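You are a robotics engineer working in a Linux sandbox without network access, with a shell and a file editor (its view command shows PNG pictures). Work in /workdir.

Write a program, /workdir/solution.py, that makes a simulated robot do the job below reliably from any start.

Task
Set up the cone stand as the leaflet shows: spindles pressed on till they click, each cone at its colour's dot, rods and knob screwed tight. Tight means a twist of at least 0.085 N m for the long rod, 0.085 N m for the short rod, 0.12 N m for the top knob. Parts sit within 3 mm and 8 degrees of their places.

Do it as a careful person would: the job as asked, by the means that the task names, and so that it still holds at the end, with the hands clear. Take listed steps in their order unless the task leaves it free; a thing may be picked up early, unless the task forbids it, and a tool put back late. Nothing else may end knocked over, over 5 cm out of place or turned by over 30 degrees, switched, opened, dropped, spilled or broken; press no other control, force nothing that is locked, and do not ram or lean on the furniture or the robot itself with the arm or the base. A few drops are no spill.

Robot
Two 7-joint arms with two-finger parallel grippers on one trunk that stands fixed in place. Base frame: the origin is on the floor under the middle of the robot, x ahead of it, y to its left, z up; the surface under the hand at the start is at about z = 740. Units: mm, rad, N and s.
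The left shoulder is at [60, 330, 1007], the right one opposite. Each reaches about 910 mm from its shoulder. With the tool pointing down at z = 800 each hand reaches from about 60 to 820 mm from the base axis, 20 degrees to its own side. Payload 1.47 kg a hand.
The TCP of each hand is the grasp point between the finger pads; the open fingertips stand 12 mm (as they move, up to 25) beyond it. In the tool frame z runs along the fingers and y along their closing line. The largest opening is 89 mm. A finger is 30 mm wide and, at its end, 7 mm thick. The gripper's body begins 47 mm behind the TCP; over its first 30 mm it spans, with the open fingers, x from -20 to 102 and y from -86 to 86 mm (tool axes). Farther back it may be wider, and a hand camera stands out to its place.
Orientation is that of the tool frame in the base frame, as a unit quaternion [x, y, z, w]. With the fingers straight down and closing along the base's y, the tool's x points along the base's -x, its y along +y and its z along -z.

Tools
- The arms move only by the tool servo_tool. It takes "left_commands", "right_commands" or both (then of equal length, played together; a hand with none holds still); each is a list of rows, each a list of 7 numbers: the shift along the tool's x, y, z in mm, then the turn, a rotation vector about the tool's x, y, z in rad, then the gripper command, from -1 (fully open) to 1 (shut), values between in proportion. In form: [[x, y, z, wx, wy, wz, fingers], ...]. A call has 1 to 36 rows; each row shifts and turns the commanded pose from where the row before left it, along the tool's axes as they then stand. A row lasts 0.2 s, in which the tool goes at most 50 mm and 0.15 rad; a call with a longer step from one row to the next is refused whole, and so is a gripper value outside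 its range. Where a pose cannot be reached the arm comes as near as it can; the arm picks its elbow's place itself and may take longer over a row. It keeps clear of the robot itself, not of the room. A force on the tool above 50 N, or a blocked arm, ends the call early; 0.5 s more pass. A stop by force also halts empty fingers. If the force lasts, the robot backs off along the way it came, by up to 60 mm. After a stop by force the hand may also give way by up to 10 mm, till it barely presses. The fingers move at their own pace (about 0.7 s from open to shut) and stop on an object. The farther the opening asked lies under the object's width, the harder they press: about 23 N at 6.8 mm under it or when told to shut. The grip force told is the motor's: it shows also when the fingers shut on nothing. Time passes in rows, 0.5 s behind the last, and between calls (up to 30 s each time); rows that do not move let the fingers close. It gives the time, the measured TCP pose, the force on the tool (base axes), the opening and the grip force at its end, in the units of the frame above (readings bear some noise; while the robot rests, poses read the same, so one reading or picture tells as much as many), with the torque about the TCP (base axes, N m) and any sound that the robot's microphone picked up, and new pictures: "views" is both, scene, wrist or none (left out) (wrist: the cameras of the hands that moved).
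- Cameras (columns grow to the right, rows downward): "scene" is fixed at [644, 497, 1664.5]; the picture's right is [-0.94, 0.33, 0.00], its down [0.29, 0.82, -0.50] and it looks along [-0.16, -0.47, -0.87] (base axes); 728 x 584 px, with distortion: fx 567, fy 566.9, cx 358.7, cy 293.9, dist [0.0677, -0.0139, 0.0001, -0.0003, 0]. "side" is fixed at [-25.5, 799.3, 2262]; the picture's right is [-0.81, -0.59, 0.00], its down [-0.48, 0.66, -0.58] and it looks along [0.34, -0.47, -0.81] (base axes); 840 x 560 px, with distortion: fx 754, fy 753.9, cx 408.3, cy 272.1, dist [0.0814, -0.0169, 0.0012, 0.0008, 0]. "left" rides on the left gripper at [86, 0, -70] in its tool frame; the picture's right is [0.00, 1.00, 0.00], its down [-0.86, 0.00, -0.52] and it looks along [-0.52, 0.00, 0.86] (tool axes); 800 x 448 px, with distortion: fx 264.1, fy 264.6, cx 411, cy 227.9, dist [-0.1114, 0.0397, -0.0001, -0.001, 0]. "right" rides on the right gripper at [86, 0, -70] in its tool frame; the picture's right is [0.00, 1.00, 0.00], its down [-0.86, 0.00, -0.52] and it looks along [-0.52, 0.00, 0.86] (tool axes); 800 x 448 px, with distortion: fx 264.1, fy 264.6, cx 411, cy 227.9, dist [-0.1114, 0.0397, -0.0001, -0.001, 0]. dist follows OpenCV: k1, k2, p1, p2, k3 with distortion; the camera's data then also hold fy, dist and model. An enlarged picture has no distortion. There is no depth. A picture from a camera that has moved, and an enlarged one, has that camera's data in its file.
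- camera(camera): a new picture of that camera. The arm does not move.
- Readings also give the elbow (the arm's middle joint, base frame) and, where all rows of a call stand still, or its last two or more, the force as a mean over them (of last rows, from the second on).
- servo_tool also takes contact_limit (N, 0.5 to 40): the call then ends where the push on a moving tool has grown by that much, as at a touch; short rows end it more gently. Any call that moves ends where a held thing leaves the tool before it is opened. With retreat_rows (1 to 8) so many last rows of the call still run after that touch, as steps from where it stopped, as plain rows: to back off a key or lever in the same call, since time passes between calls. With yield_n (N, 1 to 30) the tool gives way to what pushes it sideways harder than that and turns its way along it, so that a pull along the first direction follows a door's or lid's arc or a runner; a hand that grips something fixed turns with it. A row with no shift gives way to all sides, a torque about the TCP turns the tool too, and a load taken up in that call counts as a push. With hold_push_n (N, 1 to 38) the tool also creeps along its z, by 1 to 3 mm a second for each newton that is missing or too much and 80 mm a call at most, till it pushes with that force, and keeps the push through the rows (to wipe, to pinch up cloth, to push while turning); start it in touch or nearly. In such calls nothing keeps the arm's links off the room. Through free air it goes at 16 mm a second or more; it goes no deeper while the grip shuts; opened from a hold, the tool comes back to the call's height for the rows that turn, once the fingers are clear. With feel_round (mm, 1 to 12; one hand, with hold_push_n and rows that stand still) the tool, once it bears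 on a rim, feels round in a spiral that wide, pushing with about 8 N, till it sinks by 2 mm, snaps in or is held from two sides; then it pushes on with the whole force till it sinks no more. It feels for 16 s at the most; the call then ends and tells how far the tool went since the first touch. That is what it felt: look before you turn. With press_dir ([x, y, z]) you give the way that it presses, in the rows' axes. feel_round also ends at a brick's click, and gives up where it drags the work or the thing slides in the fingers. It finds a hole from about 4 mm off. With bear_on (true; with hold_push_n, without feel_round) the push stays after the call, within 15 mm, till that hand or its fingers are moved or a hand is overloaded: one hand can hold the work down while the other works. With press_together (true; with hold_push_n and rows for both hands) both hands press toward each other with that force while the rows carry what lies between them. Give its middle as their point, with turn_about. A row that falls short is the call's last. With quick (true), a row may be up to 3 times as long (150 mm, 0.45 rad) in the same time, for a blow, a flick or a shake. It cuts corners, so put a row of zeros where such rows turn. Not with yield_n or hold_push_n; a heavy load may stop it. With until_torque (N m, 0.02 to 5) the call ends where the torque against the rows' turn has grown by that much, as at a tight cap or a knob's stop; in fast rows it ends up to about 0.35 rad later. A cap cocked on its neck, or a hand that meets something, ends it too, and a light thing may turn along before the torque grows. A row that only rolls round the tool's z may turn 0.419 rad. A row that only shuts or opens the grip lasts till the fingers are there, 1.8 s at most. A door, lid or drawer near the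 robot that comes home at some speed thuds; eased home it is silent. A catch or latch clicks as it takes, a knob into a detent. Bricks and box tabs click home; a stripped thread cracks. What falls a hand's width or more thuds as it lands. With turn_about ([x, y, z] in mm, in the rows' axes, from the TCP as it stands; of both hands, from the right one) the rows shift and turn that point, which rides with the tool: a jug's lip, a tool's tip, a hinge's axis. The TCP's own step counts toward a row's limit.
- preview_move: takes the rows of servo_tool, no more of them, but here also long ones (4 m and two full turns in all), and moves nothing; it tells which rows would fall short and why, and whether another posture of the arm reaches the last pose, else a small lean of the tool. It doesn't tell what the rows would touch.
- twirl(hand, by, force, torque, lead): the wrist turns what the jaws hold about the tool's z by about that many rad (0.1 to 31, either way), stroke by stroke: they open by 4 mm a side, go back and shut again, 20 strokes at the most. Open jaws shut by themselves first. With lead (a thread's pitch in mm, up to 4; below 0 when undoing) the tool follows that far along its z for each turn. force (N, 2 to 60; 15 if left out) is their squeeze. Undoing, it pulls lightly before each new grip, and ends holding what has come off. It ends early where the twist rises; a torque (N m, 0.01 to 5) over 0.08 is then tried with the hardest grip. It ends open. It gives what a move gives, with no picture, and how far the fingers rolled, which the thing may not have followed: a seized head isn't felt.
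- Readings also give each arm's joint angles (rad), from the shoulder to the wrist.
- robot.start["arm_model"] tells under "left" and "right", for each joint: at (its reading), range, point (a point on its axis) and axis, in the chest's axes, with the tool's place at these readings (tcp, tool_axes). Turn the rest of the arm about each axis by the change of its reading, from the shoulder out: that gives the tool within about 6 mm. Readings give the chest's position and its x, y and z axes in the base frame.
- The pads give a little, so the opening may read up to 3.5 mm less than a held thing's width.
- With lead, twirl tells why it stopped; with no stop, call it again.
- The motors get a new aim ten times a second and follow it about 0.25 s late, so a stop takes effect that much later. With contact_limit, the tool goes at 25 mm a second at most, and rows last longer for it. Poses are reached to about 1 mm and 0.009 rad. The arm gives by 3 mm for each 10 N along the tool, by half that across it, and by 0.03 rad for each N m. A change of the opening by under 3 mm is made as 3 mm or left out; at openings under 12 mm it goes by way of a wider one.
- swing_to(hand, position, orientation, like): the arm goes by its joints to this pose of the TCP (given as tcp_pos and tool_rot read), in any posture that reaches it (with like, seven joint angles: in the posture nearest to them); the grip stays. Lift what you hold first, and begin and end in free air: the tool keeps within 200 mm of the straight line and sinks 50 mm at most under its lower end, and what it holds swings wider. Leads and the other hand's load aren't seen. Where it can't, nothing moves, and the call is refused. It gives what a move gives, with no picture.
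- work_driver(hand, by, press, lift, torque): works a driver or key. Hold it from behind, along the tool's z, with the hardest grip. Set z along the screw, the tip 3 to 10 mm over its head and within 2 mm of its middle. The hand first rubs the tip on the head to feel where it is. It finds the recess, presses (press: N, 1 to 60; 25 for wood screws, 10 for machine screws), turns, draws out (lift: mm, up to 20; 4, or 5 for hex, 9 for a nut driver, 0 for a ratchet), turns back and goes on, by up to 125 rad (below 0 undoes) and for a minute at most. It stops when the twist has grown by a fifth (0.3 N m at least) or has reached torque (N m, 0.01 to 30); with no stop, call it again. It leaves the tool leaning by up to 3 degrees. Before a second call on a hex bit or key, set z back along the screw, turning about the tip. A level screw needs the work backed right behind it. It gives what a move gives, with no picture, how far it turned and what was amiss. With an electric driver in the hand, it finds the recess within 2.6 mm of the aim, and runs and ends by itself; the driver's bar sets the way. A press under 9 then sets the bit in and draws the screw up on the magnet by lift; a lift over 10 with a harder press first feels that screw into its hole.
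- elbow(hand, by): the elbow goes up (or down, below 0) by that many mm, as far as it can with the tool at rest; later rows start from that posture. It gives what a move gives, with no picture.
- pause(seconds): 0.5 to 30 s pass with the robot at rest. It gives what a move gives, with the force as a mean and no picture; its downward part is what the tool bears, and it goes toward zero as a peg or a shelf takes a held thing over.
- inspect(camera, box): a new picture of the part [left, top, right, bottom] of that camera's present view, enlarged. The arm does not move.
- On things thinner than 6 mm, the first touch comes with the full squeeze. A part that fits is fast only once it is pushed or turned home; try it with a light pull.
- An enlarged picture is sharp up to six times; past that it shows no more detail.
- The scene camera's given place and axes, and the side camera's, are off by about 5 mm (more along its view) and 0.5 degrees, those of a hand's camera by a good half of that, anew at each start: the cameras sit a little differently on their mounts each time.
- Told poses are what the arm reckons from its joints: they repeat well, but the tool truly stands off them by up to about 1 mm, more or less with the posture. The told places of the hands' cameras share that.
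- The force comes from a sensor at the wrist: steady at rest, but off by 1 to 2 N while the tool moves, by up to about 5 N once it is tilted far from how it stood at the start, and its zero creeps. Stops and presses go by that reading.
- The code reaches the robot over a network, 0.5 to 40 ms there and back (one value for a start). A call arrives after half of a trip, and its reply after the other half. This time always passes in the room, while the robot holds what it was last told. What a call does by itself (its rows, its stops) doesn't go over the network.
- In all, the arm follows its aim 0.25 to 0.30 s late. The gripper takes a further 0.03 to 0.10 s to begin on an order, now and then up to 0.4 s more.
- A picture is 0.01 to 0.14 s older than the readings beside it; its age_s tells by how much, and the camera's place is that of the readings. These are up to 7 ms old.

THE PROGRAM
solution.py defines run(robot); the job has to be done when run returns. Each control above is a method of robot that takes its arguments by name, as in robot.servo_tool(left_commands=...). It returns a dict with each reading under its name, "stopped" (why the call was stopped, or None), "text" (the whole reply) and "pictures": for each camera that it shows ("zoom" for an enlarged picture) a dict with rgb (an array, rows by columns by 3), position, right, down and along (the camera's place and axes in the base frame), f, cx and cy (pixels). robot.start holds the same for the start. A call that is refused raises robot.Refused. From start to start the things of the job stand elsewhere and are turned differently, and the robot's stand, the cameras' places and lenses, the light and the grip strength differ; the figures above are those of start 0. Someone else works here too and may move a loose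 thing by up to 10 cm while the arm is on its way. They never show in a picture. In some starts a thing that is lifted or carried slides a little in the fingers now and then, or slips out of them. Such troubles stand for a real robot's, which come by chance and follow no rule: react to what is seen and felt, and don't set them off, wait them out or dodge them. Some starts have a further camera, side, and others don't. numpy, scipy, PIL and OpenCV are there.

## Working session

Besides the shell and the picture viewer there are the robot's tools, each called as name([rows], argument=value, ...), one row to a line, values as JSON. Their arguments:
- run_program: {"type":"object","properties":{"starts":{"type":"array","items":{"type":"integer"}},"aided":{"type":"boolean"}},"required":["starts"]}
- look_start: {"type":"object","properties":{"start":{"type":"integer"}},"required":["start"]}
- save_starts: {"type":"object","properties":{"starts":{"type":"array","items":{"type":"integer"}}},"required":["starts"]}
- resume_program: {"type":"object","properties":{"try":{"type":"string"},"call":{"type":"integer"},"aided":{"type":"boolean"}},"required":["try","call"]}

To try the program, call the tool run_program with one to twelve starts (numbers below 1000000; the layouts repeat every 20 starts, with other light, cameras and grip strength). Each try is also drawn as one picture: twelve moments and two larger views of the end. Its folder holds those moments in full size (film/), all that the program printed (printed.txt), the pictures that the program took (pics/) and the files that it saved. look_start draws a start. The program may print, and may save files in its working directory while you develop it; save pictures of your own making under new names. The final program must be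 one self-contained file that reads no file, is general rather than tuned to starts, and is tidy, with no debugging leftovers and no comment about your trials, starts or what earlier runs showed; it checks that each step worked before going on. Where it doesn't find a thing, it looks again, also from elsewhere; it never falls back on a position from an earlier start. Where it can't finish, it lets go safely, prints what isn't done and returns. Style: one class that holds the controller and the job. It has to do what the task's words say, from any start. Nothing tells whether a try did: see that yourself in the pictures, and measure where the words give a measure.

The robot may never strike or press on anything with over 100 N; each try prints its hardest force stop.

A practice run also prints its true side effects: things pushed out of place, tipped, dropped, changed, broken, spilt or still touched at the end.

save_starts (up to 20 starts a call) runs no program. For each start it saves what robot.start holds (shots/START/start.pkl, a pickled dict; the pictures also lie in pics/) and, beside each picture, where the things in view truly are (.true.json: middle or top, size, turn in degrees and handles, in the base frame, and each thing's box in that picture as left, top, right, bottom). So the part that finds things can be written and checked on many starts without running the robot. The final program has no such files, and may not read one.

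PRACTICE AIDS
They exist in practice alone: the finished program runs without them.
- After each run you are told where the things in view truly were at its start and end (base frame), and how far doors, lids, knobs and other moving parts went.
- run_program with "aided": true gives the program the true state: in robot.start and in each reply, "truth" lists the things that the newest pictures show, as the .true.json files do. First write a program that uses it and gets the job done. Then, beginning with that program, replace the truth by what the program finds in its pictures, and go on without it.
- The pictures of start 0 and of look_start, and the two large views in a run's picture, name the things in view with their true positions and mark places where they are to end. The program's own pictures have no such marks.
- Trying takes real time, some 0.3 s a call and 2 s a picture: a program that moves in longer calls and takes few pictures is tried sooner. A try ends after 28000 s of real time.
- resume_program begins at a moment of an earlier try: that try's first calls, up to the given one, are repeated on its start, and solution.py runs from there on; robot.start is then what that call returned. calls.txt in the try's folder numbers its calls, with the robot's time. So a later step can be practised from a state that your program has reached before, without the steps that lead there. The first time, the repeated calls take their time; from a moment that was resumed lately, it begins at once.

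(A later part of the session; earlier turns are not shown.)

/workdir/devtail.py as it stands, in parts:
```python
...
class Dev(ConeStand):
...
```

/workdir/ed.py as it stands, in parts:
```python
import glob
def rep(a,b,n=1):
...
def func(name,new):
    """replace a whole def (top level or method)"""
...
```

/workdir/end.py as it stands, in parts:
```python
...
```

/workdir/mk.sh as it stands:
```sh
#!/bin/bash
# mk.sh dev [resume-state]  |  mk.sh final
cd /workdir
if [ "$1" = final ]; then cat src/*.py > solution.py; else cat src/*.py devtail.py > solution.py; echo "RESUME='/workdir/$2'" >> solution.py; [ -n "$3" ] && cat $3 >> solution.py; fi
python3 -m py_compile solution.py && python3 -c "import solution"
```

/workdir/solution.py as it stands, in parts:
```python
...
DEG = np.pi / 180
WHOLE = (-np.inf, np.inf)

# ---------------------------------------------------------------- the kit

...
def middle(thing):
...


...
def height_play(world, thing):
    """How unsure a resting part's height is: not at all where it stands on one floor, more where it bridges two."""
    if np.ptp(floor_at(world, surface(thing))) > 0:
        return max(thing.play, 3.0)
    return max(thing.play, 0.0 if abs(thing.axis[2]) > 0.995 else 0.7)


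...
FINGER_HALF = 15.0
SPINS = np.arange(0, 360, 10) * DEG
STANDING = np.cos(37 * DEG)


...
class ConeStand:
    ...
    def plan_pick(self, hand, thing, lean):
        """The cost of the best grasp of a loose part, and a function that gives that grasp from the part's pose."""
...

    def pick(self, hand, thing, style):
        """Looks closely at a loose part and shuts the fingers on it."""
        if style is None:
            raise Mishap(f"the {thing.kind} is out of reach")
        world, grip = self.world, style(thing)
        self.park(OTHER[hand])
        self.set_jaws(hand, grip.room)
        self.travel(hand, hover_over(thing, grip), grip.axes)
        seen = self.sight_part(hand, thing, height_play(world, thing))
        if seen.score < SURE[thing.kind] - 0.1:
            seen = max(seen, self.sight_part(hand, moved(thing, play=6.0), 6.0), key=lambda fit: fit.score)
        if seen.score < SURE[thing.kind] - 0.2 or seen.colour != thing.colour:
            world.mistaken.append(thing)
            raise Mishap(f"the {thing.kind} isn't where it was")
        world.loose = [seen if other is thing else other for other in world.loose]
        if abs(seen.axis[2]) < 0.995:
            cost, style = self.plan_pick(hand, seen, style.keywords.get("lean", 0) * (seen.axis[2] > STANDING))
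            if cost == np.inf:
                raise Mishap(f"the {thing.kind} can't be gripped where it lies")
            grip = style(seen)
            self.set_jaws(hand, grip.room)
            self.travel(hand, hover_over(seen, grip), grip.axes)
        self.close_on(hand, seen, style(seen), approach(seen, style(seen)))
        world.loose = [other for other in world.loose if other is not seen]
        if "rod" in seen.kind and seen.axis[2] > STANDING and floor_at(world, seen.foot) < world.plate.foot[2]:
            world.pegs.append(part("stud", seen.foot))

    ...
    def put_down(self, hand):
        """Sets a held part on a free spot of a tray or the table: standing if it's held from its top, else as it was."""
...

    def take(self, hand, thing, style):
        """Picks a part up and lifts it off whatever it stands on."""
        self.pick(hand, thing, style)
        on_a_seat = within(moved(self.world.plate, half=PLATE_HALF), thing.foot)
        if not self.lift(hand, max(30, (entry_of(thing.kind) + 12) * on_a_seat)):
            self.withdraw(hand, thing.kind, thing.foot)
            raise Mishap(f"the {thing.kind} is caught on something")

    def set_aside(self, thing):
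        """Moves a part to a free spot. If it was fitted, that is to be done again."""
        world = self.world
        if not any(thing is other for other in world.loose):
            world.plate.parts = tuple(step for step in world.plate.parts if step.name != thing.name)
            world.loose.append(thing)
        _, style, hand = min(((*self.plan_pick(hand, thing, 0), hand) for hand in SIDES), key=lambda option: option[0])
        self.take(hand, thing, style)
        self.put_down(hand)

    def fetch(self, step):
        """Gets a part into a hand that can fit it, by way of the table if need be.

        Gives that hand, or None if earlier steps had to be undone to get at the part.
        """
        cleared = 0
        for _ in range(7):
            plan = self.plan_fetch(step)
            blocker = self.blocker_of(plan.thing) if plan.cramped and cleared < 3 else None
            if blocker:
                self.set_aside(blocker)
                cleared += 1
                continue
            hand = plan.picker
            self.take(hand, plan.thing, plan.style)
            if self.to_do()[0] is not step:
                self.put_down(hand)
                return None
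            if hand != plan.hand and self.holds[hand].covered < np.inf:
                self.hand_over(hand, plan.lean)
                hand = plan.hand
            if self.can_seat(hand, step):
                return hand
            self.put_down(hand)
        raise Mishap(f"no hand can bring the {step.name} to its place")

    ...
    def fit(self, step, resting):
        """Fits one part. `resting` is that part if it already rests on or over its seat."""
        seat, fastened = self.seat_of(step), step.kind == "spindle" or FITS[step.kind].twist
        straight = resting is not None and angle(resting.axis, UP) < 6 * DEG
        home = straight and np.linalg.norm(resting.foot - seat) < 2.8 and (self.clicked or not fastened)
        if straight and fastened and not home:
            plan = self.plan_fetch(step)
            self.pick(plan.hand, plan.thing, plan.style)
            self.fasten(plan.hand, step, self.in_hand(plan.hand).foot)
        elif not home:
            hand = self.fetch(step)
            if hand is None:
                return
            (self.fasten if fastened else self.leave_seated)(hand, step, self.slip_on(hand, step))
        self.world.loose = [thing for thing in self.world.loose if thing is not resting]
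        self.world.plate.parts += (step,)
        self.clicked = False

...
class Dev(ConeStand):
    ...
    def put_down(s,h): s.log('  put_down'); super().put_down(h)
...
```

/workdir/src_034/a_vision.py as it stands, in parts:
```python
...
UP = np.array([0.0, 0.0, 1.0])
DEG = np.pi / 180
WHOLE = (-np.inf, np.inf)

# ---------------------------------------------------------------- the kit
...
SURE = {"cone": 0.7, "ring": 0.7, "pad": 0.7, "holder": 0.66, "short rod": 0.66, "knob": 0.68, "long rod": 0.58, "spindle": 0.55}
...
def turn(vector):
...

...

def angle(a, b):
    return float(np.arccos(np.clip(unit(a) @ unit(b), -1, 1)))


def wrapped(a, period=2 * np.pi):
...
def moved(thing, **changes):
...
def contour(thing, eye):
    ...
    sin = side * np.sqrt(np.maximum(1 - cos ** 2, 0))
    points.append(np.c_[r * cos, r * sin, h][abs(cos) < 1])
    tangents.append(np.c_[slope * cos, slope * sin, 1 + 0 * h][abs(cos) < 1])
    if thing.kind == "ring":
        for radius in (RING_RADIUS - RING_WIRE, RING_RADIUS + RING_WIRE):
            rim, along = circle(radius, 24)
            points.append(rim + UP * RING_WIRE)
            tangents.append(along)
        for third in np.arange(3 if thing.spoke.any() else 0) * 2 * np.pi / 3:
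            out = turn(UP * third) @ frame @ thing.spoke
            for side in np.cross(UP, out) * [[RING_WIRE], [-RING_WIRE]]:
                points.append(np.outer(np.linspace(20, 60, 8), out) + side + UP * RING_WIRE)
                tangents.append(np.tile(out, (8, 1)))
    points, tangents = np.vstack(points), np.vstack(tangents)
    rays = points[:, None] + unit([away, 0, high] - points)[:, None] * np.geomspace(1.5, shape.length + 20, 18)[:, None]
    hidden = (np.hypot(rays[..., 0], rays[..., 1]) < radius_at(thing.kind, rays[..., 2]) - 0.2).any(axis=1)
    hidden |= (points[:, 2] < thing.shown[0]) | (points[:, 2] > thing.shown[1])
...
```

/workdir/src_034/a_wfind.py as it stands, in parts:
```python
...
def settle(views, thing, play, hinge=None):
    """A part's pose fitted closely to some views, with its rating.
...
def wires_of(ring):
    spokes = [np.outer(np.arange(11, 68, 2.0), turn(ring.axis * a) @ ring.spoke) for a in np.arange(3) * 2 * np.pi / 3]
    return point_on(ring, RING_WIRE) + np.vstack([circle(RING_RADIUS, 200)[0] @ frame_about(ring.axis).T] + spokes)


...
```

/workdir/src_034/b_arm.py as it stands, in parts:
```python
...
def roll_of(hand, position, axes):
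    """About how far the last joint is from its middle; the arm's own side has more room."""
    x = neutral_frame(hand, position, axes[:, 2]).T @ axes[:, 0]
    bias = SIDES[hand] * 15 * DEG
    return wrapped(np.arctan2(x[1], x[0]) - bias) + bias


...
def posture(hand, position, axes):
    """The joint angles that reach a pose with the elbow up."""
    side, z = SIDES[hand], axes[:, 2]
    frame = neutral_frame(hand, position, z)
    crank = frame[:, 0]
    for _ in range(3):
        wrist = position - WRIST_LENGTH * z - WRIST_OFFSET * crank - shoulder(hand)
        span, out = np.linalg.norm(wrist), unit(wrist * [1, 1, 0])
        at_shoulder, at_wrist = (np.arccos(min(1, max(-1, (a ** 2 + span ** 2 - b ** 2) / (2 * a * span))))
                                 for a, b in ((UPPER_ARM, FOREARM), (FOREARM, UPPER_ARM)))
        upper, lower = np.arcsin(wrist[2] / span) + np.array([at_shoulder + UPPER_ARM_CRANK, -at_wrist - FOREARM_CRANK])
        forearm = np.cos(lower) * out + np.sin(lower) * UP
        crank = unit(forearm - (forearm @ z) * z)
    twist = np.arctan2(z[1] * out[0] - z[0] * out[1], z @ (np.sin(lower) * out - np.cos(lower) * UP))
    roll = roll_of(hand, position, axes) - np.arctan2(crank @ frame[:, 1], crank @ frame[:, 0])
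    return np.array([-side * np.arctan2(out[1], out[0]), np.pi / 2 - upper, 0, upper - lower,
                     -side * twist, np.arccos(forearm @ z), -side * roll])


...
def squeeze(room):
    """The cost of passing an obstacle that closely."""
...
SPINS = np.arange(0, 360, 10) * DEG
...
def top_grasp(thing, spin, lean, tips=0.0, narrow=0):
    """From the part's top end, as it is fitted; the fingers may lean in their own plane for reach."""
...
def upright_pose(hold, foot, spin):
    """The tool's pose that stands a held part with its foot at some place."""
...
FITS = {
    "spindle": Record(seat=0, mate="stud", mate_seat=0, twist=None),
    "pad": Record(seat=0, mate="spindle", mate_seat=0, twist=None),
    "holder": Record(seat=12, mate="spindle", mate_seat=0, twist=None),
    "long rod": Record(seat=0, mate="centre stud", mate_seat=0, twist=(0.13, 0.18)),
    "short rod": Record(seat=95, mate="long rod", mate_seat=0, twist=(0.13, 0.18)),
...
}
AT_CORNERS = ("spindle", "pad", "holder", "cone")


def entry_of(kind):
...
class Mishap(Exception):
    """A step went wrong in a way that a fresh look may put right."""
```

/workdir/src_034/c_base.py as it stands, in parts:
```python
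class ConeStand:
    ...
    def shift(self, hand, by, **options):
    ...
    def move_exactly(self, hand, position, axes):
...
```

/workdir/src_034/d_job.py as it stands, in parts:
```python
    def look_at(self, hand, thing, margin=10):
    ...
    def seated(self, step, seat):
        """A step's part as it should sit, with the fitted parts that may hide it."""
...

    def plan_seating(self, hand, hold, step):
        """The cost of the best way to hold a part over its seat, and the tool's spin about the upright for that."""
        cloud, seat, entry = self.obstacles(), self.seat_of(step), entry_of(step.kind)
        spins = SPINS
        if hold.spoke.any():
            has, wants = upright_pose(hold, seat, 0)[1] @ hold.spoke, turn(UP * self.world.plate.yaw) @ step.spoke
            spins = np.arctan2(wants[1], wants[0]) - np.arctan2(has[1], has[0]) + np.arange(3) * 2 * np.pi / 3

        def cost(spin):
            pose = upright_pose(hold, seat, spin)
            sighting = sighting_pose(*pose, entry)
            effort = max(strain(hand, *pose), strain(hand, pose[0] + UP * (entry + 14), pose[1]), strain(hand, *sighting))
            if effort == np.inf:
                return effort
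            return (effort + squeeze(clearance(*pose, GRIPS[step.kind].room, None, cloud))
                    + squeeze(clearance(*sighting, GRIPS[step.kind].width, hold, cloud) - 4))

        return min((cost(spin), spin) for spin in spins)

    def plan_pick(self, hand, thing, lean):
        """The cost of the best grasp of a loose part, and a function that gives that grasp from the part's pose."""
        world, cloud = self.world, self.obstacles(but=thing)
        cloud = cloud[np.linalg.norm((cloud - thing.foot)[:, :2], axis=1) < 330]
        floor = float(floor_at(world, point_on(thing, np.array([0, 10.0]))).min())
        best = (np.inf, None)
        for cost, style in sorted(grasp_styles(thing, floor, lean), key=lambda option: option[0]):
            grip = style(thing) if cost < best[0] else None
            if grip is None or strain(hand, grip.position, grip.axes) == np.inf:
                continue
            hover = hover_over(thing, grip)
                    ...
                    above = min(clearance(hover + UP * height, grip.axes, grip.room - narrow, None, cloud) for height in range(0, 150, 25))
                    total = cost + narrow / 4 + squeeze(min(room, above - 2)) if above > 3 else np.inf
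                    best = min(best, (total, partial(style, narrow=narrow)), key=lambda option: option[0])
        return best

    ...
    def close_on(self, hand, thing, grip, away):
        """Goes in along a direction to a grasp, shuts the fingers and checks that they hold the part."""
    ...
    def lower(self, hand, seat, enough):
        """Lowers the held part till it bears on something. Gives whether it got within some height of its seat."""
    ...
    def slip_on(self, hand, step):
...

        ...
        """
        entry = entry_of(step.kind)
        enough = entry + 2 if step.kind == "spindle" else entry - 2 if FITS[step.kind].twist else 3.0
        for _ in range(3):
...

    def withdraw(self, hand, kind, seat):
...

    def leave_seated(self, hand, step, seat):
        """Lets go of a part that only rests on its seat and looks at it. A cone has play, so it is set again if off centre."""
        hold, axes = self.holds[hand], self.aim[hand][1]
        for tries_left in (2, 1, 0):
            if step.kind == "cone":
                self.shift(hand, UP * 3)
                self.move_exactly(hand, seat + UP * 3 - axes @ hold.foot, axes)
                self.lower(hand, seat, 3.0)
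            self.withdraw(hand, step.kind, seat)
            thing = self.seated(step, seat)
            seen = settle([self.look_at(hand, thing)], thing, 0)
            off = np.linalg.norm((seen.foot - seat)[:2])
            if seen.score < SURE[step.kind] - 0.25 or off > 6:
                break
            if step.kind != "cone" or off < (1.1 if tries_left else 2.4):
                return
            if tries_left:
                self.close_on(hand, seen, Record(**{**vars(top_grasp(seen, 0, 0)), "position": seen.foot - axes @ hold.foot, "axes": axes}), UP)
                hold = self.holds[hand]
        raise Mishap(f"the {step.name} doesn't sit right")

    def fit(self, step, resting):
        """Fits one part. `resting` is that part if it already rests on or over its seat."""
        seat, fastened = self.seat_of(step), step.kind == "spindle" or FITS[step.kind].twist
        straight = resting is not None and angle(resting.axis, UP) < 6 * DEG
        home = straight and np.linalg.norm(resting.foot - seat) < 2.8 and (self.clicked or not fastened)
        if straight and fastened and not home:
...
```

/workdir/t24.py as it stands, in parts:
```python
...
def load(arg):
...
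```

```bash
cd /workdir && cat > t26.py <<'EOF'
import sys,glob,pickle,re,os,numpy as np,collections
import solution as S
np.set_printoptions(precision=2,suppress=True)
D=collections.defaultdict(list)
for run in sorted(glob.glob('runs/026_*')+glob.glob('runs/034_*')):
    for f in sorted(glob.glob(run+'/v/fit*.pkl')):
        ids,thing,r,play=pickle.load(open(f,'rb'))
        if len(ids)>1 or play or r.score<0.6 or r.kind not in('cone','holder','spindle','pad','ring'): continue
        hand,pic,op,fix,white,hold,truth,n=pickle.load(open(f'{run}/v/{ids[0]:03d}.pkl','rb'))
        m=S.middle(r); T=[e for e in truth or [] if r.kind in e['name'].split()[-1] and np.linalg.norm(m-e['centre'])<7]
        if not T: continue
        v=(m-pic['position'])[:2]; el=np.degrees(np.arctan2(pic['position'][2]-m[2],np.linalg.norm(v))); v/=np.linalg.norm(v); M=np.array([v,[-v[1],v[0]]])
        e=m-T[0]['centre']; D[r.kind,'plate' if r.foot[2]>750 else 'loose',bool(hold)].append(np.r_[M@e[:2],e[2],el,e[:2]])
for k,v in sorted(D.items()): print(k,len(v),np.mean(v,0),np.std(v,0))
EOF
python3 t26.py
```

```text
('cone', 'loose', False) 54 [ 0.44 -0.2  -0.01 64.8  -0.44  0.21] [0.57 0.61 0.29 3.05 0.59 0.59]
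('cone', 'plate', False) 65 [ 0.44  0.03 -0.15 63.83 -0.3  -0.01] [0.6  0.65 0.26 3.01 0.69 0.64]
('holder', 'loose', False) 55 [ 0.22 -0.23  0.01 60.79 -0.23  0.23] [0.61 0.77 0.32 2.75 0.71 0.67]
('holder', 'plate', False) 52 [ 0.3  -0.09 -0.17 59.69 -0.27  0.22] [0.61 0.78 0.27 2.86 0.72 0.66]
('holder', 'plate', True) 52 [ 0.04 -0.1  -0.17 74.77 -0.08  0.12] [0.53 0.62 0.27 2.65 0.57 0.58]
('pad', 'loose', False) 53 [ 0.08 -0.25  0.47 58.79 -0.09  0.23] [0.72 0.6  0.33 2.68 0.7  0.62]
('pad', 'plate', False) 52 [ 0.13 -0.23  0.33 57.18 -0.1   0.19] [0.61 0.67 0.28 2.8  0.72 0.56]
('ring', 'loose', False) 15 [ 0.23  0.05  0.03 58.35 -0.21 -0.05] [0.47 0.47 0.3  0.26 0.46 0.49]
('ring', 'plate', False) 13 [-0.3  -0.14  0.62 57.49  0.2   0.03] [0.32 0.69 0.27 0.31 0.61 0.53]
('spindle', 'loose', False) 5 [-0.05  0.1  -0.17 63.2   0.1  -0.09] [0.22 0.58 0.36 2.71 0.25 0.57]
('spindle', 'plate', True) 55 [-0.09 -0.11 -0.18 70.11  0.04  0.11] [0.63 0.65 0.27 2.74 0.7  0.58]
```

```bash
cd /workdir && W=175 ./lg 034_start30 322 360 | grep -v "^3[0-9][0-9] swing" | head -24; grep -A24 -m1 "===== survey" runs/034_start30/log.txt | grep -v swing | head -3;  grep -E "^    (spindle|holder)" runs/034_start30/log.txt; python3 vw.py 034_start30 60 61
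```

```text
322 servo r [505.3,-31.8,811.4] F [-0.5,0.7,0.1] Tz 0.01 o 8.1 j 0.061 t 394
323 servo r [505.7,-31.5,811.9] F [-0.1,1.1,-0.1] Tz 0.0 o 23.7 j 0.07 t 396
324 servo r [505.8,-32.4,867.4] F [-0.2,1.1,0.0] Tz -0.01 o 23.7 j 0.07 t 397
===== 324 spindle for the yellow corner real 279 
  plan left right [508.2 174.8 755. ] [0.71,-0.71,-0.0] cost 13.3 {'floor': 746.19,'way': 1.0,'pitch': 0.0,'rock': 0.0,'cover': 44.0,'lift': 4.5,'narrow': 0.0} lean 0 
330 servo l [400.2,370.2,1060.1] F [-0.6,0.3,0.1] Tz 0.0 o 21.6 j -0.12 t 408
337 servo l [486.2,112.1,850.2] F [-0.6,0.5,0.0] Tz -0.01 o 21.6 j -0.304 t 416
339 servo l [529.4,154.3,825.0] F [-0.5,-0.4,0.6] Tz -0.01 o 21.6 j -0.428 t 417
  settle spindle [60,61] play 3.0 d [ 0.7 -0.1 -0.3] axis [0.71,-0.71,-0.02] score 0.82 
340 servo l [528.7,154.4,824.8] F [-0.5,0.2,0.2] Tz 0.0 o 29.7 j -0.426 t 419
343 servo l [512.0,171.8,824.9] F [-0.4,0.3,0.3] Tz 0.0 o 29.7 j -0.45 t 421
344 servo l [512.0,171.6,805.3] F [-0.5,0.4,0.7] Tz 0.0 o 29.7 j -0.438 t 423 cont=5 STOP 7 (left hand): the force on the t
345 servo l [512.3,171.7,805.3] F [-0.4,0.3,0.4] Tz 0.0 o 29.7 j -0.436 t 424 cont=5 STOP 3 (left hand): the force on the t
346 servo l [512.2,171.9,805.2] F [-0.3,0.1,0.2] Tz 0.0 o 29.7 j -0.438 t 425 cont=5 STOP 3 (left hand): the force on the t
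347 servo l [511.1,172.0,857.3] F [-0.5,0.2,0.3] Tz -0.01 o 29.7 j -0.438 t 426
!!!!! MISHAP 347 the fingers met something beside the spindle
===== recover 347
===== survey 57
    holder  [572.7 367.3 746.4] [0.0, 0.0, 1.0] 0.91 
    holder  [485.3 178.8 746.5] [0.0, 0.0, 1.0] 0.90 
    holder  [553.5 425.4 746.3] [-0.0, -0.0, 1.0] 0.86 
    holder  [647.6 357.6 740.3] [0.0, 0.0, 1.0] 0.81 
    spindle  [538.1 268.1 755. ] [-0.96, -0.27, -0.06] 0.73 
    spindle  [675.8 397.1 750.3] [0.55, 0.83, -0.09] 0.72 
    spindle  [508.2 174.8 755. ] [0.71, -0.71, -0.0] 0.69 
    spindle  [653.4 303.3 749.6] [0.6, -0.79, -0.1] 0.66 
    holder  [572.5 367.3 746.3] [0.0, -0.0, 1.0] 0.92 
    holder  [484.5 179.1 746.5] [0.0, 0.0, 1.0] 0.88 
    holder  [553.4 425.4 746.3] [0.0, -0.0, 1.0] 0.86 
    holder  [707.6 315.8 740.4] [-0.0, 0.0, 1.0] 0.84 
    spindle  [508.2 174.7 754.9] [0.71, -0.7, -0.01] 0.68 
```

View /workdir/pics/a.png

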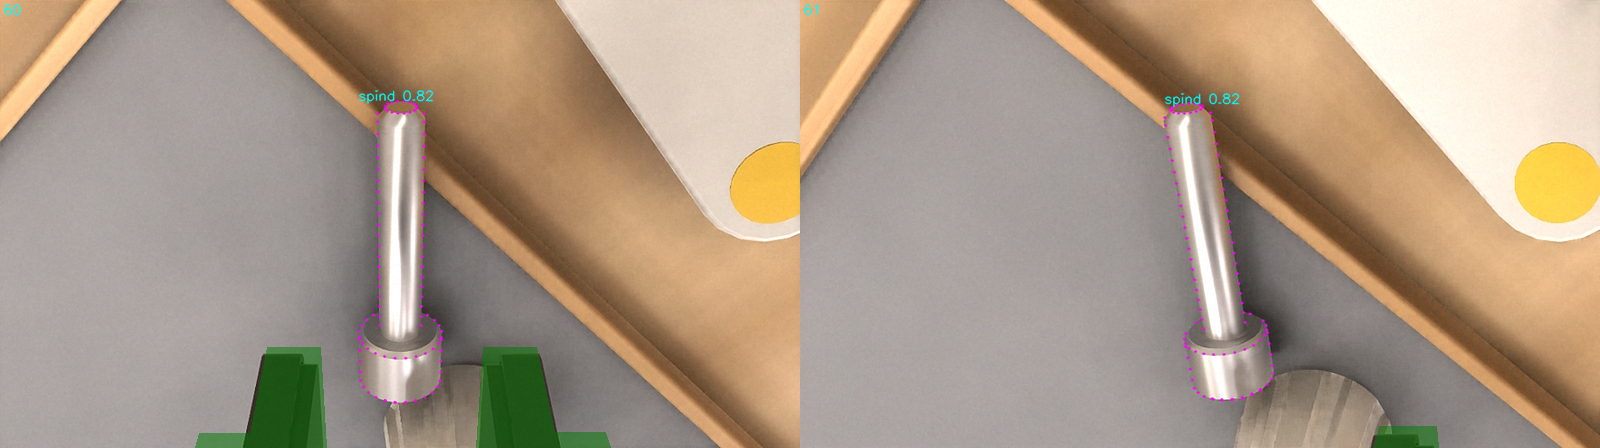

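```bash
cd /workdir && python3 - <<'EOF'
from ed import *
rep('''total = cost + narrow / 4 + squeeze(min(room, above - 2)) if above > 3 else np.inf''','''total = cost + narrow / 4 + squeeze(min(room, above - 2)) + 12 * (room < 0.5) if above > 3 else np.inf''')
rep('''if FITS[step.kind].twist else 3.0''','''if FITS[step.kind].twist else 6.0''')
rep('''                self.lower(hand, seat, 3.0)''','''                self.lower(hand, seat, 6.0)''')
EOF
cat > yaw.py <<'EOF'
import glob,pickle,sys
for run in sys.argv[1:]:
  last=None; out=[]
  for f in sorted(glob.glob(f'/workdir/runs/{run}/v/[0-9]*.pkl')):
    d=pickle.load(open(f,'rb'))
    for e in d[6] or []:
        if 'ring' in e['name'] and (e['yaw'],e['centre'][2])!=last: last=e['yaw'],e['centre'][2]; out.append((f[-7:-4],d[7],*last))
  print(run,out)
EOF
python3 yaw.py 034_start26; n=$(grep -n "===== .* ring" runs/034_start26/log.txt | tail -1 | cut -d: -f1); sed -n "$n,\$p" runs/034_start26/log.txt | grep -v swing | sed -E 's/stopped in row/STOP/; s/, /,/g' | cut -c1-135 | sed -n '8,75p'
```

```text
034_start26 [('001', 9, -39.0, 755.0), ('185', 1314, 28.0, 969.0), ('187', 1322, 29.0, 920.0), ('191', 1415, 28.0, 920.0)]
1306 servo r [446.4,-396.2,777.3] F [0.4,-0.8,-0.3] Tz 0.0 o 40.5 j 0.007 t 1702 cont=5
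1307 servo r [446.4,-396.2,777.3] F [0.4,-0.5,0.0] Tz 0.01 o 21.8 j 0.007 t 1702
1308 servo r [446.5,-396.4,807.0] F [0.1,-0.8,-0.6] Tz 0.0 o 21.8 j 0.01 t 1705 cont=6
  HOLD 185 ring true-believed (tool) [ 0.5  1.2 -0.4] tilt 0 0
  HOLD 186 ring true-believed (tool) [ 0.5  1.2 -0.4] tilt 0 0
  settle short rod [186] play 0 d [ 0.6  0.1 -0. ] axis [-0.0,0.0,1.0] score 0.46 
1316 servo r [605.3,-34.4,983.8] F [0.6,-0.9,-0.2] Tz 0.01 o 21.1 j -0.579 t 1714
1317 servo r [603.6,-34.3,983.2] F [0.4,-0.8,-0.7] Tz 0.01 o 21.1 j -0.567 t 1714
1318 servo r [604.8,-33.9,982.0] F [0.6,-0.8,-0.3] Tz 0.01 o 21.1 j -0.572 t 1715
1319 servo r [605.2,-34.0,942.6] F [-0.3,-1.4,2.6] Tz 0.01 o 21.1 j -0.572 t 1718 cont=4
  rise -0.2 xy [0.8 0.1]
1320 servo r [605.2,-34.2,940.5] F [0.2,-0.4,0.0] Tz 0.01 o 40.5 j -0.572 t 1719
1321 servo r [604.4,-34.6,984.8] F [0.3,-0.7,-0.3] Tz 0.01 o 40.5 j -0.572 t 1720
  settle ring [187] play 0 d [-0.1  0.7 -0. ] axis [0.0,0.0,1.0] score 0.87 
===== 1322 knob real 1131 
  plan right right [ 455.6 -266.4  746.6] [-0.0,0.0,1.0] cost 0.4 {'spin': 3.32,'lean': 0.0,'narrow': 0.0} lean 0 
1323 servo r [604.4,-34.6,984.7] F [0.3,-0.8,-0.2] Tz 0.01 o 46.2 j -0.572 t 1724
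  settle knob [188] play 0.0 d [ 1.   0.8 -0. ] axis [-0.0,0.0,1.0] score 0.77 
1329 servo r [455.9,-265.4,827.0] F [0.3,-0.7,-0.3] Tz 0.01 o 46.2 j -0.021 t 1730
1330 servo r [457.0,-266.0,826.9] F [0.3,-0.8,-0.1] Tz 0.0 o 46.2 j -0.014 t 1730
1331 servo r [456.7,-265.8,826.1] F [0.3,-0.7,-0.2] Tz 0.01 o 46.2 j -0.023 t 1731
1332 servo r [456.4,-265.4,772.6] F [0.3,-0.6,-0.1] Tz 0.01 o 46.2 j -0.054 t 1734 cont=5
1333 servo r [456.3,-265.4,772.6] F [0.3,-0.6,-0.2] Tz 0.01 o 27.2 j -0.054 t 1735
1334 servo r [456.4,-266.0,803.2] F [0.4,-0.7,-0.5] Tz 0.0 o 27.2 j -0.035 t 1738 cont=6
  settle short rod [190] play 0 d [ 0.2  0.2 -0. ] axis [0.0,0.0,1.0] score 0.52 
1341 servo r [605.1,-34.2,977.6] F [0.4,-0.5,-0.4] Tz 0.0 o 27.2 j -0.01 t 1746
1342 servo r [605.0,-34.1,978.9] F [0.3,-0.7,-0.4] Tz 0.0 o 27.2 j -0.007 t 1746
1343 servo r [604.2,-34.0,977.3] F [0.4,-0.6,-0.5] Tz 0.0 o 27.2 j -0.01 t 1747
1344 servo r [605.1,-34.6,961.9] F [0.3,-1.0,0.1] Tz 0.0 o 27.2 j -0.01 t 1749 cont=4 STOP 7 (right hand): the force on the 
  rise 6.1 xy [ 0.3 -0.3]
1345 servo r [605.2,-34.1,961.5] F [3.6,-0.6,2.3] Tz 0.02 o 27.2 j 2.278 t 1754 hold=3 unti=0.06
1346 servo r [605.2,-33.8,961.5] F [0.4,-0.6,-0.1] Tz 0.01 o 37.1 j 2.281 t 1755
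1347 servo r [604.2,-34.4,959.5] F [0.4,-0.6,-0.4] Tz 0.0 o 37.1 j -2.286 t 1758
1348 servo r [604.8,-33.4,959.6] F [0.4,-0.6,-0.2] Tz 0.01 o 37.1 j -2.283 t 1758
1349 servo r [605.0,-34.9,961.9] F [0.2,-0.7,-0.3] Tz 0.0 o 37.1 j -2.29 t 1759
1350 servo r [605.2,-34.0,961.5] F [0.4,-0.6,-0.3] Tz 0.0 o 37.1 j -2.292 t 1760
1351 servo r [605.1,-34.1,961.6] F [0.2,-1.0,-0.1] Tz -0.01 o 27.5 j -2.292 t 1761
1352 servo r [605.2,-34.4,960.9] F [0.3,-2.3,2.5] Tz 0.0 o 27.5 j 2.142 t 1770 hold=3 unti=0.06
1353 servo r [604.4,-34.0,959.9] F [0.3,-0.5,-0.3] Tz 0.0 o 37.7 j 2.143 t 1771
1354 servo r [604.7,-34.5,959.9] F [0.2,-0.5,0.0] Tz 0.0 o 37.7 j -2.423 t 1774
1355 servo r [604.6,-33.2,959.9] F [0.2,-0.6,-0.1] Tz 0.0 o 37.7 j -2.428 t 1774
1356 servo r [605.2,-34.6,961.0] F [0.3,-0.5,-0.3] Tz 0.0 o 37.7 j -2.419 t 1775
1357 servo r [604.4,-34.2,962.1] F [0.2,-0.5,-0.3] Tz 0.0 o 37.7 j -2.419 t 1776
1358 servo r [604.2,-34.2,960.7] F [0.4,-0.7,-0.1] Tz 0.01 o 27.5 j -2.426 t 1777
1359 servo r [605.0,-35.0,960.1] F [0.5,-2.1,3.1] Tz 0.01 o 27.5 j 2.138 t 1786 hold=3 unti=0.06
1360 servo r [604.4,-33.8,958.0] F [0.3,-0.6,-0.2] Tz 0.0 o 37.1 j 2.142 t 1787
1361 servo r [604.4,-34.2,958.4] F [-0.1,-0.6,0.0] Tz 0.01 o 37.1 j -2.423 t 1790
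1362 servo r [605.5,-33.5,958.9] F [0.3,-0.7,-0.3] Tz 0.0 o 37.1 j -2.429 t 1791
1363 servo r [604.4,-34.0,959.8] F [0.3,-0.8,-0.2] Tz -0.01 o 37.1 j -2.423 t 1792
1364 servo r [604.2,-33.8,960.9] F [0.5,-0.8,-0.3] Tz 0.01 o 37.1 j -2.423 t 1792
1365 servo r [604.0,-34.8,960.6] F [0.3,-0.3,-0.3] Tz 0.01 o 27.5 j -2.424 t 1793
1366 servo r [605.2,-35.6,960.1] F [-0.3,-1.2,3.3] Tz 0.02 o 27.5 j 2.142 t 1802 hold=3 unti=0.06
1367 servo r [604.6,-35.0,958.5] F [0.3,-0.6,-0.1] Tz 0.0 o 37.7 j 2.145 t 1804
1368 servo r [604.2,-34.5,958.2] F [0.1,-0.4,-0.1] Tz 0.02 o 37.7 j -2.421 t 1806
1369 servo r [605.3,-33.5,958.9] F [0.4,-0.7,-0.2] Tz 0.0 o 37.7 j -2.433 t 1807
1370 servo r [604.0,-34.2,959.8] F [0.4,-0.7,-0.2] Tz 0.0 o 37.7 j -2.424 t 1808
1371 servo r [605.0,-34.4,960.7] F [0.3,-0.5,-0.3] Tz 0.0 o 37.7 j -2.417 t 1809
1372 servo r [605.1,-34.3,960.7] F [0.5,-1.0,-0.1] Tz -0.01 o 27.5 j -2.421 t 1810
1373 servo r [605.4,-34.6,960.1] F [0.4,-1.0,2.4] Tz 0.01 o 27.5 j 2.138 t 1819 hold=3 unti=0.06
1374 servo r [605.2,-34.6,958.3] F [0.3,-0.6,-0.4] Tz 0.0 o 37.7 j 2.138 t 1820
1375 servo r [605.2,-34.5,958.6] F [0.1,-0.6,-0.3] Tz 0.0 o 37.7 j -2.421 t 1823
1376 servo r [605.1,-34.3,958.6] F [0.2,-0.6,-0.3] Tz 0.0 o 37.7 j -2.429 t 1824
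1377 servo r [604.8,-33.3,961.0] F [0.5,-0.5,-0.2] Tz 0.0 o 37.7 j -2.414 t 1825
1378 servo r [604.4,-34.2,959.9] F [0.4,-0.5,-0.3] Tz 0.0 o 37.7 j -2.419 t 1826
1379 servo r [604.4,-34.3,959.9] F [0.4,-0.8,-0.1] Tz 0.01 o 27.2 j -2.419 t 1826
1380 servo r [605.1,-35.2,959.1] F [1.2,-1.1,3.4] Tz 0.01 o 27.2 j 2.135 t 1835 hold=3 unti=0.06
1381 servo r [604.7,-34.2,957.5] F [0.4,-0.5,-0.3] Tz 0.0 o 37.1 j 2.133 t 1836
1382 servo r [604.8,-34.3,957.7] F [0.7,-0.8,-0.4] Tz 0.0 o 37.1 j -2.421 t 1839
```

```bash
cd /workdir && cat > t27.py <<'EOF'
import sys,glob,pickle,re,os,numpy as np,collections
import solution as S
for run in sorted(glob.glob('runs/026_*')+glob.glob('runs/028_*')+glob.glob('runs/034_*')):
    out=[]
    for f in sorted(glob.glob(run+'/v/fit*.pkl')):
        ids,thing,r,play=pickle.load(open(f,'rb'))
        if r.kind!='ring' or r.score<0.4: continue
        hand,pic,op,fix,white,hold,truth,n=pickle.load(open(f'{run}/v/{ids[0]:03d}.pkl','rb'))
        T=[e for e in truth or [] if 'ring' in e['name']]
        if T: out.append((ids[0],round((np.degrees(np.arctan2(r.spoke[1],r.spoke[0]))-T[0]['yaw']+60+90)%120-60,1)))
    print(run[5:],[(a,float(b)) for a,b in out])
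EOF
python3 t27.py; python3 vw.py 034_start26 184 187
```

```text
026_start0 [(179, 0.5), (182, 0.5)]
026_start12 [(179, 0.5), (182, 0.3)]
026_start14 [(117, 0.3), (120, -0.3)]
026_start19 [(151, 0.8), (181, -0.3), (184, 0.0)]
026_start5 [(176, 1.0), (179, -0.0)]
026_start8 [(152, -0.2), (155, 0.5)]
028_start1 [(372, -0.5), (375, -0.8)]
028_start11 [(152, 0.5), (155, -0.0)]
028_start13 []
028_start17 [(594, -0.5), (597, 0.5)]
028_start3 [(314, 0.5), (317, 1.0)]
028_start4 [(302, -0.2), (304, -4.1), (332, 0.2), (336, 0.0)]
028_start7 [(208, 0.0), (211, -0.8)]
034_start22 [(153, -0.0), (156, -0.5)]
034_start26 [(184, 0.0), (187, 0.2)]
034_start29 [(153, 0.3), (156, -0.0)]
034_start30 [(152, -0.0), (155, 0.2)]
034_start35 [(222, -0.5), (225, -0.2)]
034_start36 [(212, 0.5), (243, 0.0), (246, -0.3)]
034_start38 [(152, 0.2), (155, -0.5)]
```

View /workdir/pics/a.png

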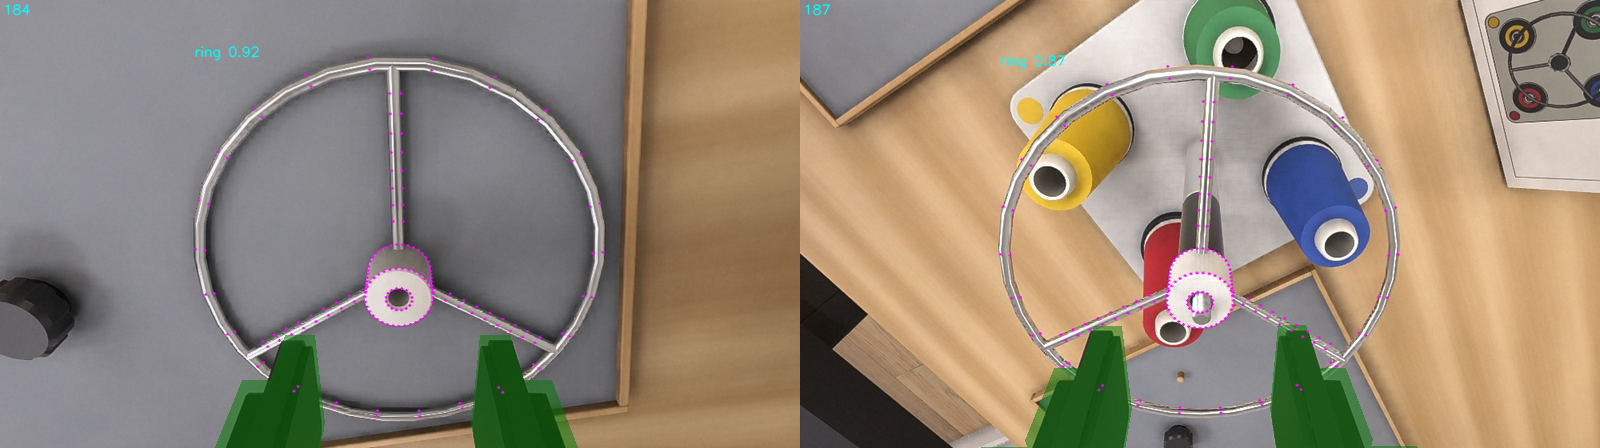

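```bash
cd /workdir && python3 - <<'EOF'
from ed import *
func('leave_seated','''
    def leave_seated(self, hand, step, seat):
        """Lets go of a part that only rests on its seat and looks at it.

        A cone has play and the ring turns freely, so these are set again where they are a little off.
        """
        hold, axes, thing = self.holds[hand], self.aim[hand][1], self.seated(step, seat)
        for tries_left in (2, 1, 0):
            if step.kind == "cone" or tries_left < 2:
                self.shift(hand, UP * 3)
                self.move_exactly(hand, seat + UP * 3 - axes @ hold.foot, axes)
                self.lower(hand, seat, SEATED)
            self.withdraw(hand, step.kind, seat)
            seen = settle([self.look_at(hand, thing)], thing, 0)
            off, askew = np.linalg.norm((seen.foot - seat)[:2]), self.turn_to_place(step, seen.spoke)
            if seen.score < SURE[step.kind] - 0.25 or off > 6:
                break
            most_off, most_askew = (1.1, 2.5 * DEG) if tries_left else (2.4, 7 * DEG)
            if abs(askew) < most_askew and (step.kind != "cone" or off < most_off):
                return
            if tries_left:
                grip = moved(top_grasp(seen, 0, 0), position=seen.foot - axes @ hold.foot, axes=axes)
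                self.close_on(hand, seen, grip, UP)
                hold, axes = self.holds[hand], turn(UP * askew) @ axes
        raise Mishap(f"the {step.name} doesn't sit right")
''')
rep('''if FITS[step.kind].twist else 6.0''','''if FITS[step.kind].twist else SEATED''')
rep('''AT_CORNERS = ("spindle", "pad", "holder", "cone")
''','''AT_CORNERS = ("spindle", "pad", "holder", "cone")
SEATED = 6.0
''')
rep('''        spins = SPINS
        if hold.spoke.any():
            has, wants = upright_pose(hold, seat, 0)[1] @ hold.spoke, turn(UP * self.world.plate.yaw) @ step.spoke
            spins = np.arctan2(wants[1], wants[0]) - np.arctan2(has[1], has[0]) + np.arange(3) * 2 * np.pi / 3
''','''        spins = SPINS
        if hold.spoke.any():
            spins = self.turn_to_place(step, upright_pose(hold, seat, 0)[1] @ hold.spoke) + np.arange(3) * THIRD
''')
rep('''    def plan_seating(self''','''    def turn_to_place(self, step, spoke):
        """The least turn about the upright that lays the ring's spokes as the leaflet shows them; 0 for other parts."""
        return wrapped(self.world.plate.yaw + bearing(step.spoke) - bearing(spoke), THIRD) if spoke.any() else 0.0

    def plan_seating(self''')
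rep('''def angle(a, b):''','''def bearing(direction):
    return np.arctan2(direction[1], direction[0])


def angle(a, b):''')
rep('''DEG = np.pi / 180
''','''DEG = np.pi / 180
THIRD = 2 * np.pi / 3
''')
rep('''np.arange(3 if thing.spoke.any() else 0) * 2 * np.pi / 3''','''np.arange(3 if thing.spoke.any() else 0) * THIRD''')
rep('''for a in np.arange(3) * 2 * np.pi / 3]''','''for a in np.arange(3) * THIRD]''')
rep('''    return wrapped(np.arctan2(x[1], x[0]) - bias) + bias''','''    return wrapped(bearing(x) - bias) + bias''')
rep('''-side * np.arctan2(out[1], out[0])''','''-side * bearing(out)''')
EOF
cat > x3.py <<'EOF'
_sp=Dev.slip_on
def sp(s,h,step):
    if step.kind=='ring' and not hasattr(s,'twisted'): s.twisted=1; H=s.holds[h]; H.spoke=turn(H.axis*0.25)@H.spoke
    return _sp(s,h,step)
Dev.slip_on=sp
EOF
grep "===== .* ring" runs/034_start38/log.txt; W=150 ./lg 034_start35 | grep -E "MISHAP|RESTING|put_down|=====.*(yellow|surv|recov)" | head -30
```

```text
===== 1067 ring real 939 
===== survey 56
!!!!! MISHAP 286 the spindle slipped out of the fingers
===== recover 286
===== survey 302
===== 474 spindle for the yellow corner real 520 
===== 633 pad for the yellow corner real 638 
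===== 755 holder for the yellow corner real 721 
!!!!! MISHAP 817 the holder for the yellow corner won't go on
===== recover 817
  put_down
===== survey 847
===== 949 holder for the yellow corner real 880 
!!!!! MISHAP 1204 the cone slipped out of the fingers
===== recover 1204
===== survey 1219
===== 1427 cone for the yellow corner real 1294 
```

```bash
cd /workdir && ./mk.sh dev 034_start38:1067 x3.py
```

```text
(no output)
```

resume_program(try="034_start38", call=1067, aided=true)

```text
start 38: the program ran to its end; ended at 1737 s after 160 calls; force stops 0; side effects: none; picture: runs/035_start38/film.png
truly, at the start (base frame, mm): cone stand base middle [503.0, 62.0, 752.0], turned -91.0 degrees; cone pad middle [336.0, 457.0, 750.0], turned -87.0 degrees; cone holder middle [416.0, 462.0, 763.0], turned -87.0 degrees; yellow thread cone middle [482.0, -255.0, 793.0], turned -91.0 degrees; cone pad middle [341.0, 379.0, 750.0], turned -87.0 degrees; cone holder middle [435.0, 371.0, 763.0], turned 87.0 degrees; red thread cone middle [605.0, -156.0, 787.0], turned 34.0 degrees; cone pad middle [345.0, 301.0, 750.0], turned -87.0 degrees; cone holder middle [437.0, 282.0, 763.0], turned 24.0 degrees; green thread cone middle [480.0, -333.0, 793.0], turned -91.0 degrees; cone pad middle [349.0, 223.0, 750.0], turned -87.0 degrees; cone holder middle [416.0, 216.0, 763.0], turned -123.0 degrees; blue thread cone middle [484.0, -177.0, 793.0], turned -91.0 degrees; thread guide ring middle [336.0, -282.0, 755.0], turned -91.0 degrees; cone spindle middle [595.0, 483.0, 746.0], turned 118.0 degrees; cone spindle middle [478.0, 412.0, 752.0], turned 21.0 degrees
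truly, at the end (base frame, mm): cone stand base middle [502.0, 63.0, 752.0], turned -91.0 degrees; cone pad middle [454.0, 112.0, 758.0], turned 153.0 degrees; cone holder middle [452.0, 14.0, 783.0], turned -147.0 degrees; yellow thread cone middle [454.0, 112.0, 810.0], turned -111.0 degrees; cone pad middle [551.0, 12.0, 758.0], turned -47.0 degrees; cone holder middle [454.0, 112.0, 783.0], turned 47.0 degrees; red thread cone middle [453.0, 15.0, 810.0], turned 24.0 degrees; cone pad middle [552.0, 110.0, 758.0], turned -106.0 degrees; cone holder middle [552.0, 111.0, 783.0], turned 12.0 degrees; green thread cone middle [553.0, 112.0, 810.0], turned -171.0 degrees; cone pad middle [453.0, 15.0, 758.0], turned -46.0 degrees; cone holder middle [551.0, 13.0, 783.0], turned -155.0 degrees; blue thread cone middle [550.0, 13.0, 810.0], turned -11.0 degrees; thread guide ring middle [502.0, 62.0, 920.0], turned -91.0 degrees; cone spindle middle [552.0, 111.0, 783.0], turned 118.0 degrees; cone spindle middle [454.0, 112.0, 783.0], turned 152.0 degrees
The cone stand is set up.
calls 1227 views 162 real 218
```

```bash
cd /workdir && r=$(ls runs | tail -1); python3 yaw.py $r; python3 end.py $r; W=150 ./lg $r | grep -E '=====|MISHAP|settle|plan|rise|REFUSED|put_down|set_aside|SHORTFALL' | head -20
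```

```text
035_start38 [('152', 1074, -91.0, 755.0), ('153', 1087, -106.0, 968.0), ('155', 1095, -106.0, 920.0), ('156', 1108, -91.0, 920.0)]
035_start38  yellow 1.1/58/0  red 1.1/58/0  green 1.2/58/0  blue 0.3/58/0  ring 1.0/168/0 yaw 0
===== 1067 ring real 0 
  plan right right [ 336.5 -282.3  746.4] [-0.0,0.0,1.0] cost 0.7 {'spin': 3.32,'lean': 0.0,'narrow': 0.0} lean 0 
  settle ring [152] play 0.0 d [-1.4 -0.5  0. ] axis [0.0,0.0,1.0] score 0.92 
  settle short rod [154] play 0 d [0.5 0.1 0. ] axis [-0.0,-0.0,1.0] score 0.56 
  rise -0.4 xy [ 0.2 -0.2]
  settle ring [155] play 0 d [ 1.2 -0.4 -0. ] axis [-0.0,0.0,1.0] score 0.75 
  rise -0.0 xy [-0.   0.1]
  settle ring [156] play 0 d [0.1 0.  0. ] axis [-0.0,0.0,1.0] score 0.81 
===== 1108 knob real 33 
  plan left left [ 275.9 -167.9  746.2] [-0.0,-0.0,1.0] cost 1.0 {'spin': 3.14,'lean': 0.0,'narrow': 0.0} lean 0 
  settle knob [157] play 0.0 d [-0.6 -0.4 -0. ] axis [-0.0,0.0,1.0] score 0.82 
  settle short rod [159] play 0 d [ 0.6 -0.1  0. ] axis [-0.0,0.0,1.0] score 0.51 
  rise 5.4 xy [-0.3  0.3]
  settle cone [161,162] play 0 d [-0.7  0.4  0. ] axis [0.0,0.0,1.0] score 0.58 blue
  settle cone [161,162] play 0 d [0.9 0.6 0. ] axis [0.0,0.0,1.0] score 0.59 green
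  settle cone [161,162] play 0 d [0.4 0.4 0.1] axis [0.0,0.0,1.0] score 0.89 red
  settle cone [161,162] play 0 d [-0.2 -0.6  0. ] axis [-0.0,0.0,1.0] score 0.87 yellow
  settle ring [161,162] play 0 d [-0.3 -0.3  0. ] axis [0.0,0.0,1.0] score 0.66 
  settle knob [161,162] play 0 d [-0.4 -0.2  0. ] axis [0.0,-0.0,1.0] score 0.66 
```

```bash
cd /workdir && grep -l "crack" runs/0[2-3]*/log.txt; python3 - <<'EOF'
from ed import *
rep('''    def pick(self, hand, thing, style):
        """Looks closely at a loose part and shuts the fingers on it."""
''','''    def pick(self, hand, thing, style, lean):
        """Looks closely at a loose part and shuts the fingers on it; the grasp of a tilted part is planned anew."""
''')
rep('''        if abs(seen.axis[2]) < 0.995:
            cost, style = self.plan_pick(hand, seen, style.keywords.get("lean", 0) * (seen.axis[2] > STANDING))
''','''        if min(abs(seen.axis[2]), abs(thing.axis[2])) < PLUMB:
            cost, style = self.plan_pick(hand, seen, lean)
''')
rep('''0.0 if abs(thing.axis[2]) > 0.995 else 0.7''','''0.0 if abs(thing.axis[2]) > PLUMB else 0.7''')
rep('''WHOLE = (-np.inf, np.inf)
''','''WHOLE = (-np.inf, np.inf)
PLUMB, STANDING = np.cos(6 * DEG), np.cos(37 * DEG)
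''')
rep('''SPINS = np.arange(0, 360, 10) * DEG
STANDING = np.cos(37 * DEG)
''','''SPINS = np.arange(0, 360, 10) * DEG
''')
rep('''    def take(self, hand, thing, style):
        """Picks a part up and lifts it off whatever it stands on."""
        self.pick(hand, thing, style)
''','''    def take(self, hand, thing, style, lean):
        """Picks a part up and lifts it off whatever it stands on."""
        self.pick(hand, thing, style, lean)
''')
rep('''        self.take(hand, thing, style)
        self.put_down(hand)''','''        self.take(hand, thing, style, 0)
        self.put_down(hand)''')
rep('''self.take(hand, plan.thing, plan.style)''','''self.take(hand, plan.thing, plan.style, plan.lean)''')
rep('''self.pick(plan.hand, plan.thing, plan.style)''','''self.pick(plan.hand, plan.thing, plan.style, plan.lean)''')
rep('''straight = resting is not None and angle(resting.axis, UP) < 6 * DEG''','''straight = resting is not None and resting.axis[2] > PLUMB''')
EOF
./mk.sh final; python3 -m pyflakes solution.py 2>&1 | head; python3 - <<'EOF'
import ast,re
src=open('/workdir/solution.py').read(); t=ast.parse(src)
names=[n.name for n in ast.walk(t) if isinstance(n,(ast.FunctionDef,ast.ClassDef))]+[x.id for n in t.body if isinstance(n,ast.Assign) for tg in n.targets for x in ast.walk(tg) if isinstance(x,ast.Name)]+[a.asname or a.name for n in t.body if isinstance(n,(ast.Import,ast.ImportFrom)) for a in n.names]
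print('unused',[n for n in names if len(re.findall(r'\b'+n+r'\b',src))<2])
for f in ast.walk(t):
    if isinstance(f,ast.FunctionDef):
        st={n.id for n in ast.walk(f) if isinstance(n,ast.Name) and isinstance(n.ctx,ast.Store)}|{a.arg for a in f.args.args}
        ld={n.id for n in ast.walk(f) if isinstance(n,ast.Name) and isinstance(n.ctx,ast.Load)}
        if st-ld-{'_','self'}: print(f.name,st-ld-{'_'})
L=src.split('\n'); print(len(L),sum(len(l)>120 for l in L),sum(len(l)>125 for l in L),sum(len(l)>130 for l in L),max(map(len,L)))
EOF
which black yapf autopep8 ruff; python3 -c "import black" 2>&1 | tail -1
```

```text
python3.13: No module named pyflakes
unused ['__init__', 'PLATE_CORNER']
1915 69 25 7 139
ModuleNotFoundError: No module named 'black'which: no black in (/usr/local/sbin:/usr/local/bin:/usr/sbin:/usr/bin:/sbin:/bin)
which: no yapf in (/usr/local/sbin:/usr/local/bin:/usr/sbin:/usr/bin:/sbin:/bin)
which: no autopep8 in (/usr/local/sbin:/usr/local/bin:/usr/sbin:/usr/bin:/sbin:/bin)
which: no ruff in (/usr/local/sbin:/usr/local/bin:/usr/sbin:/usr/bin:/sbin:/bin)
```

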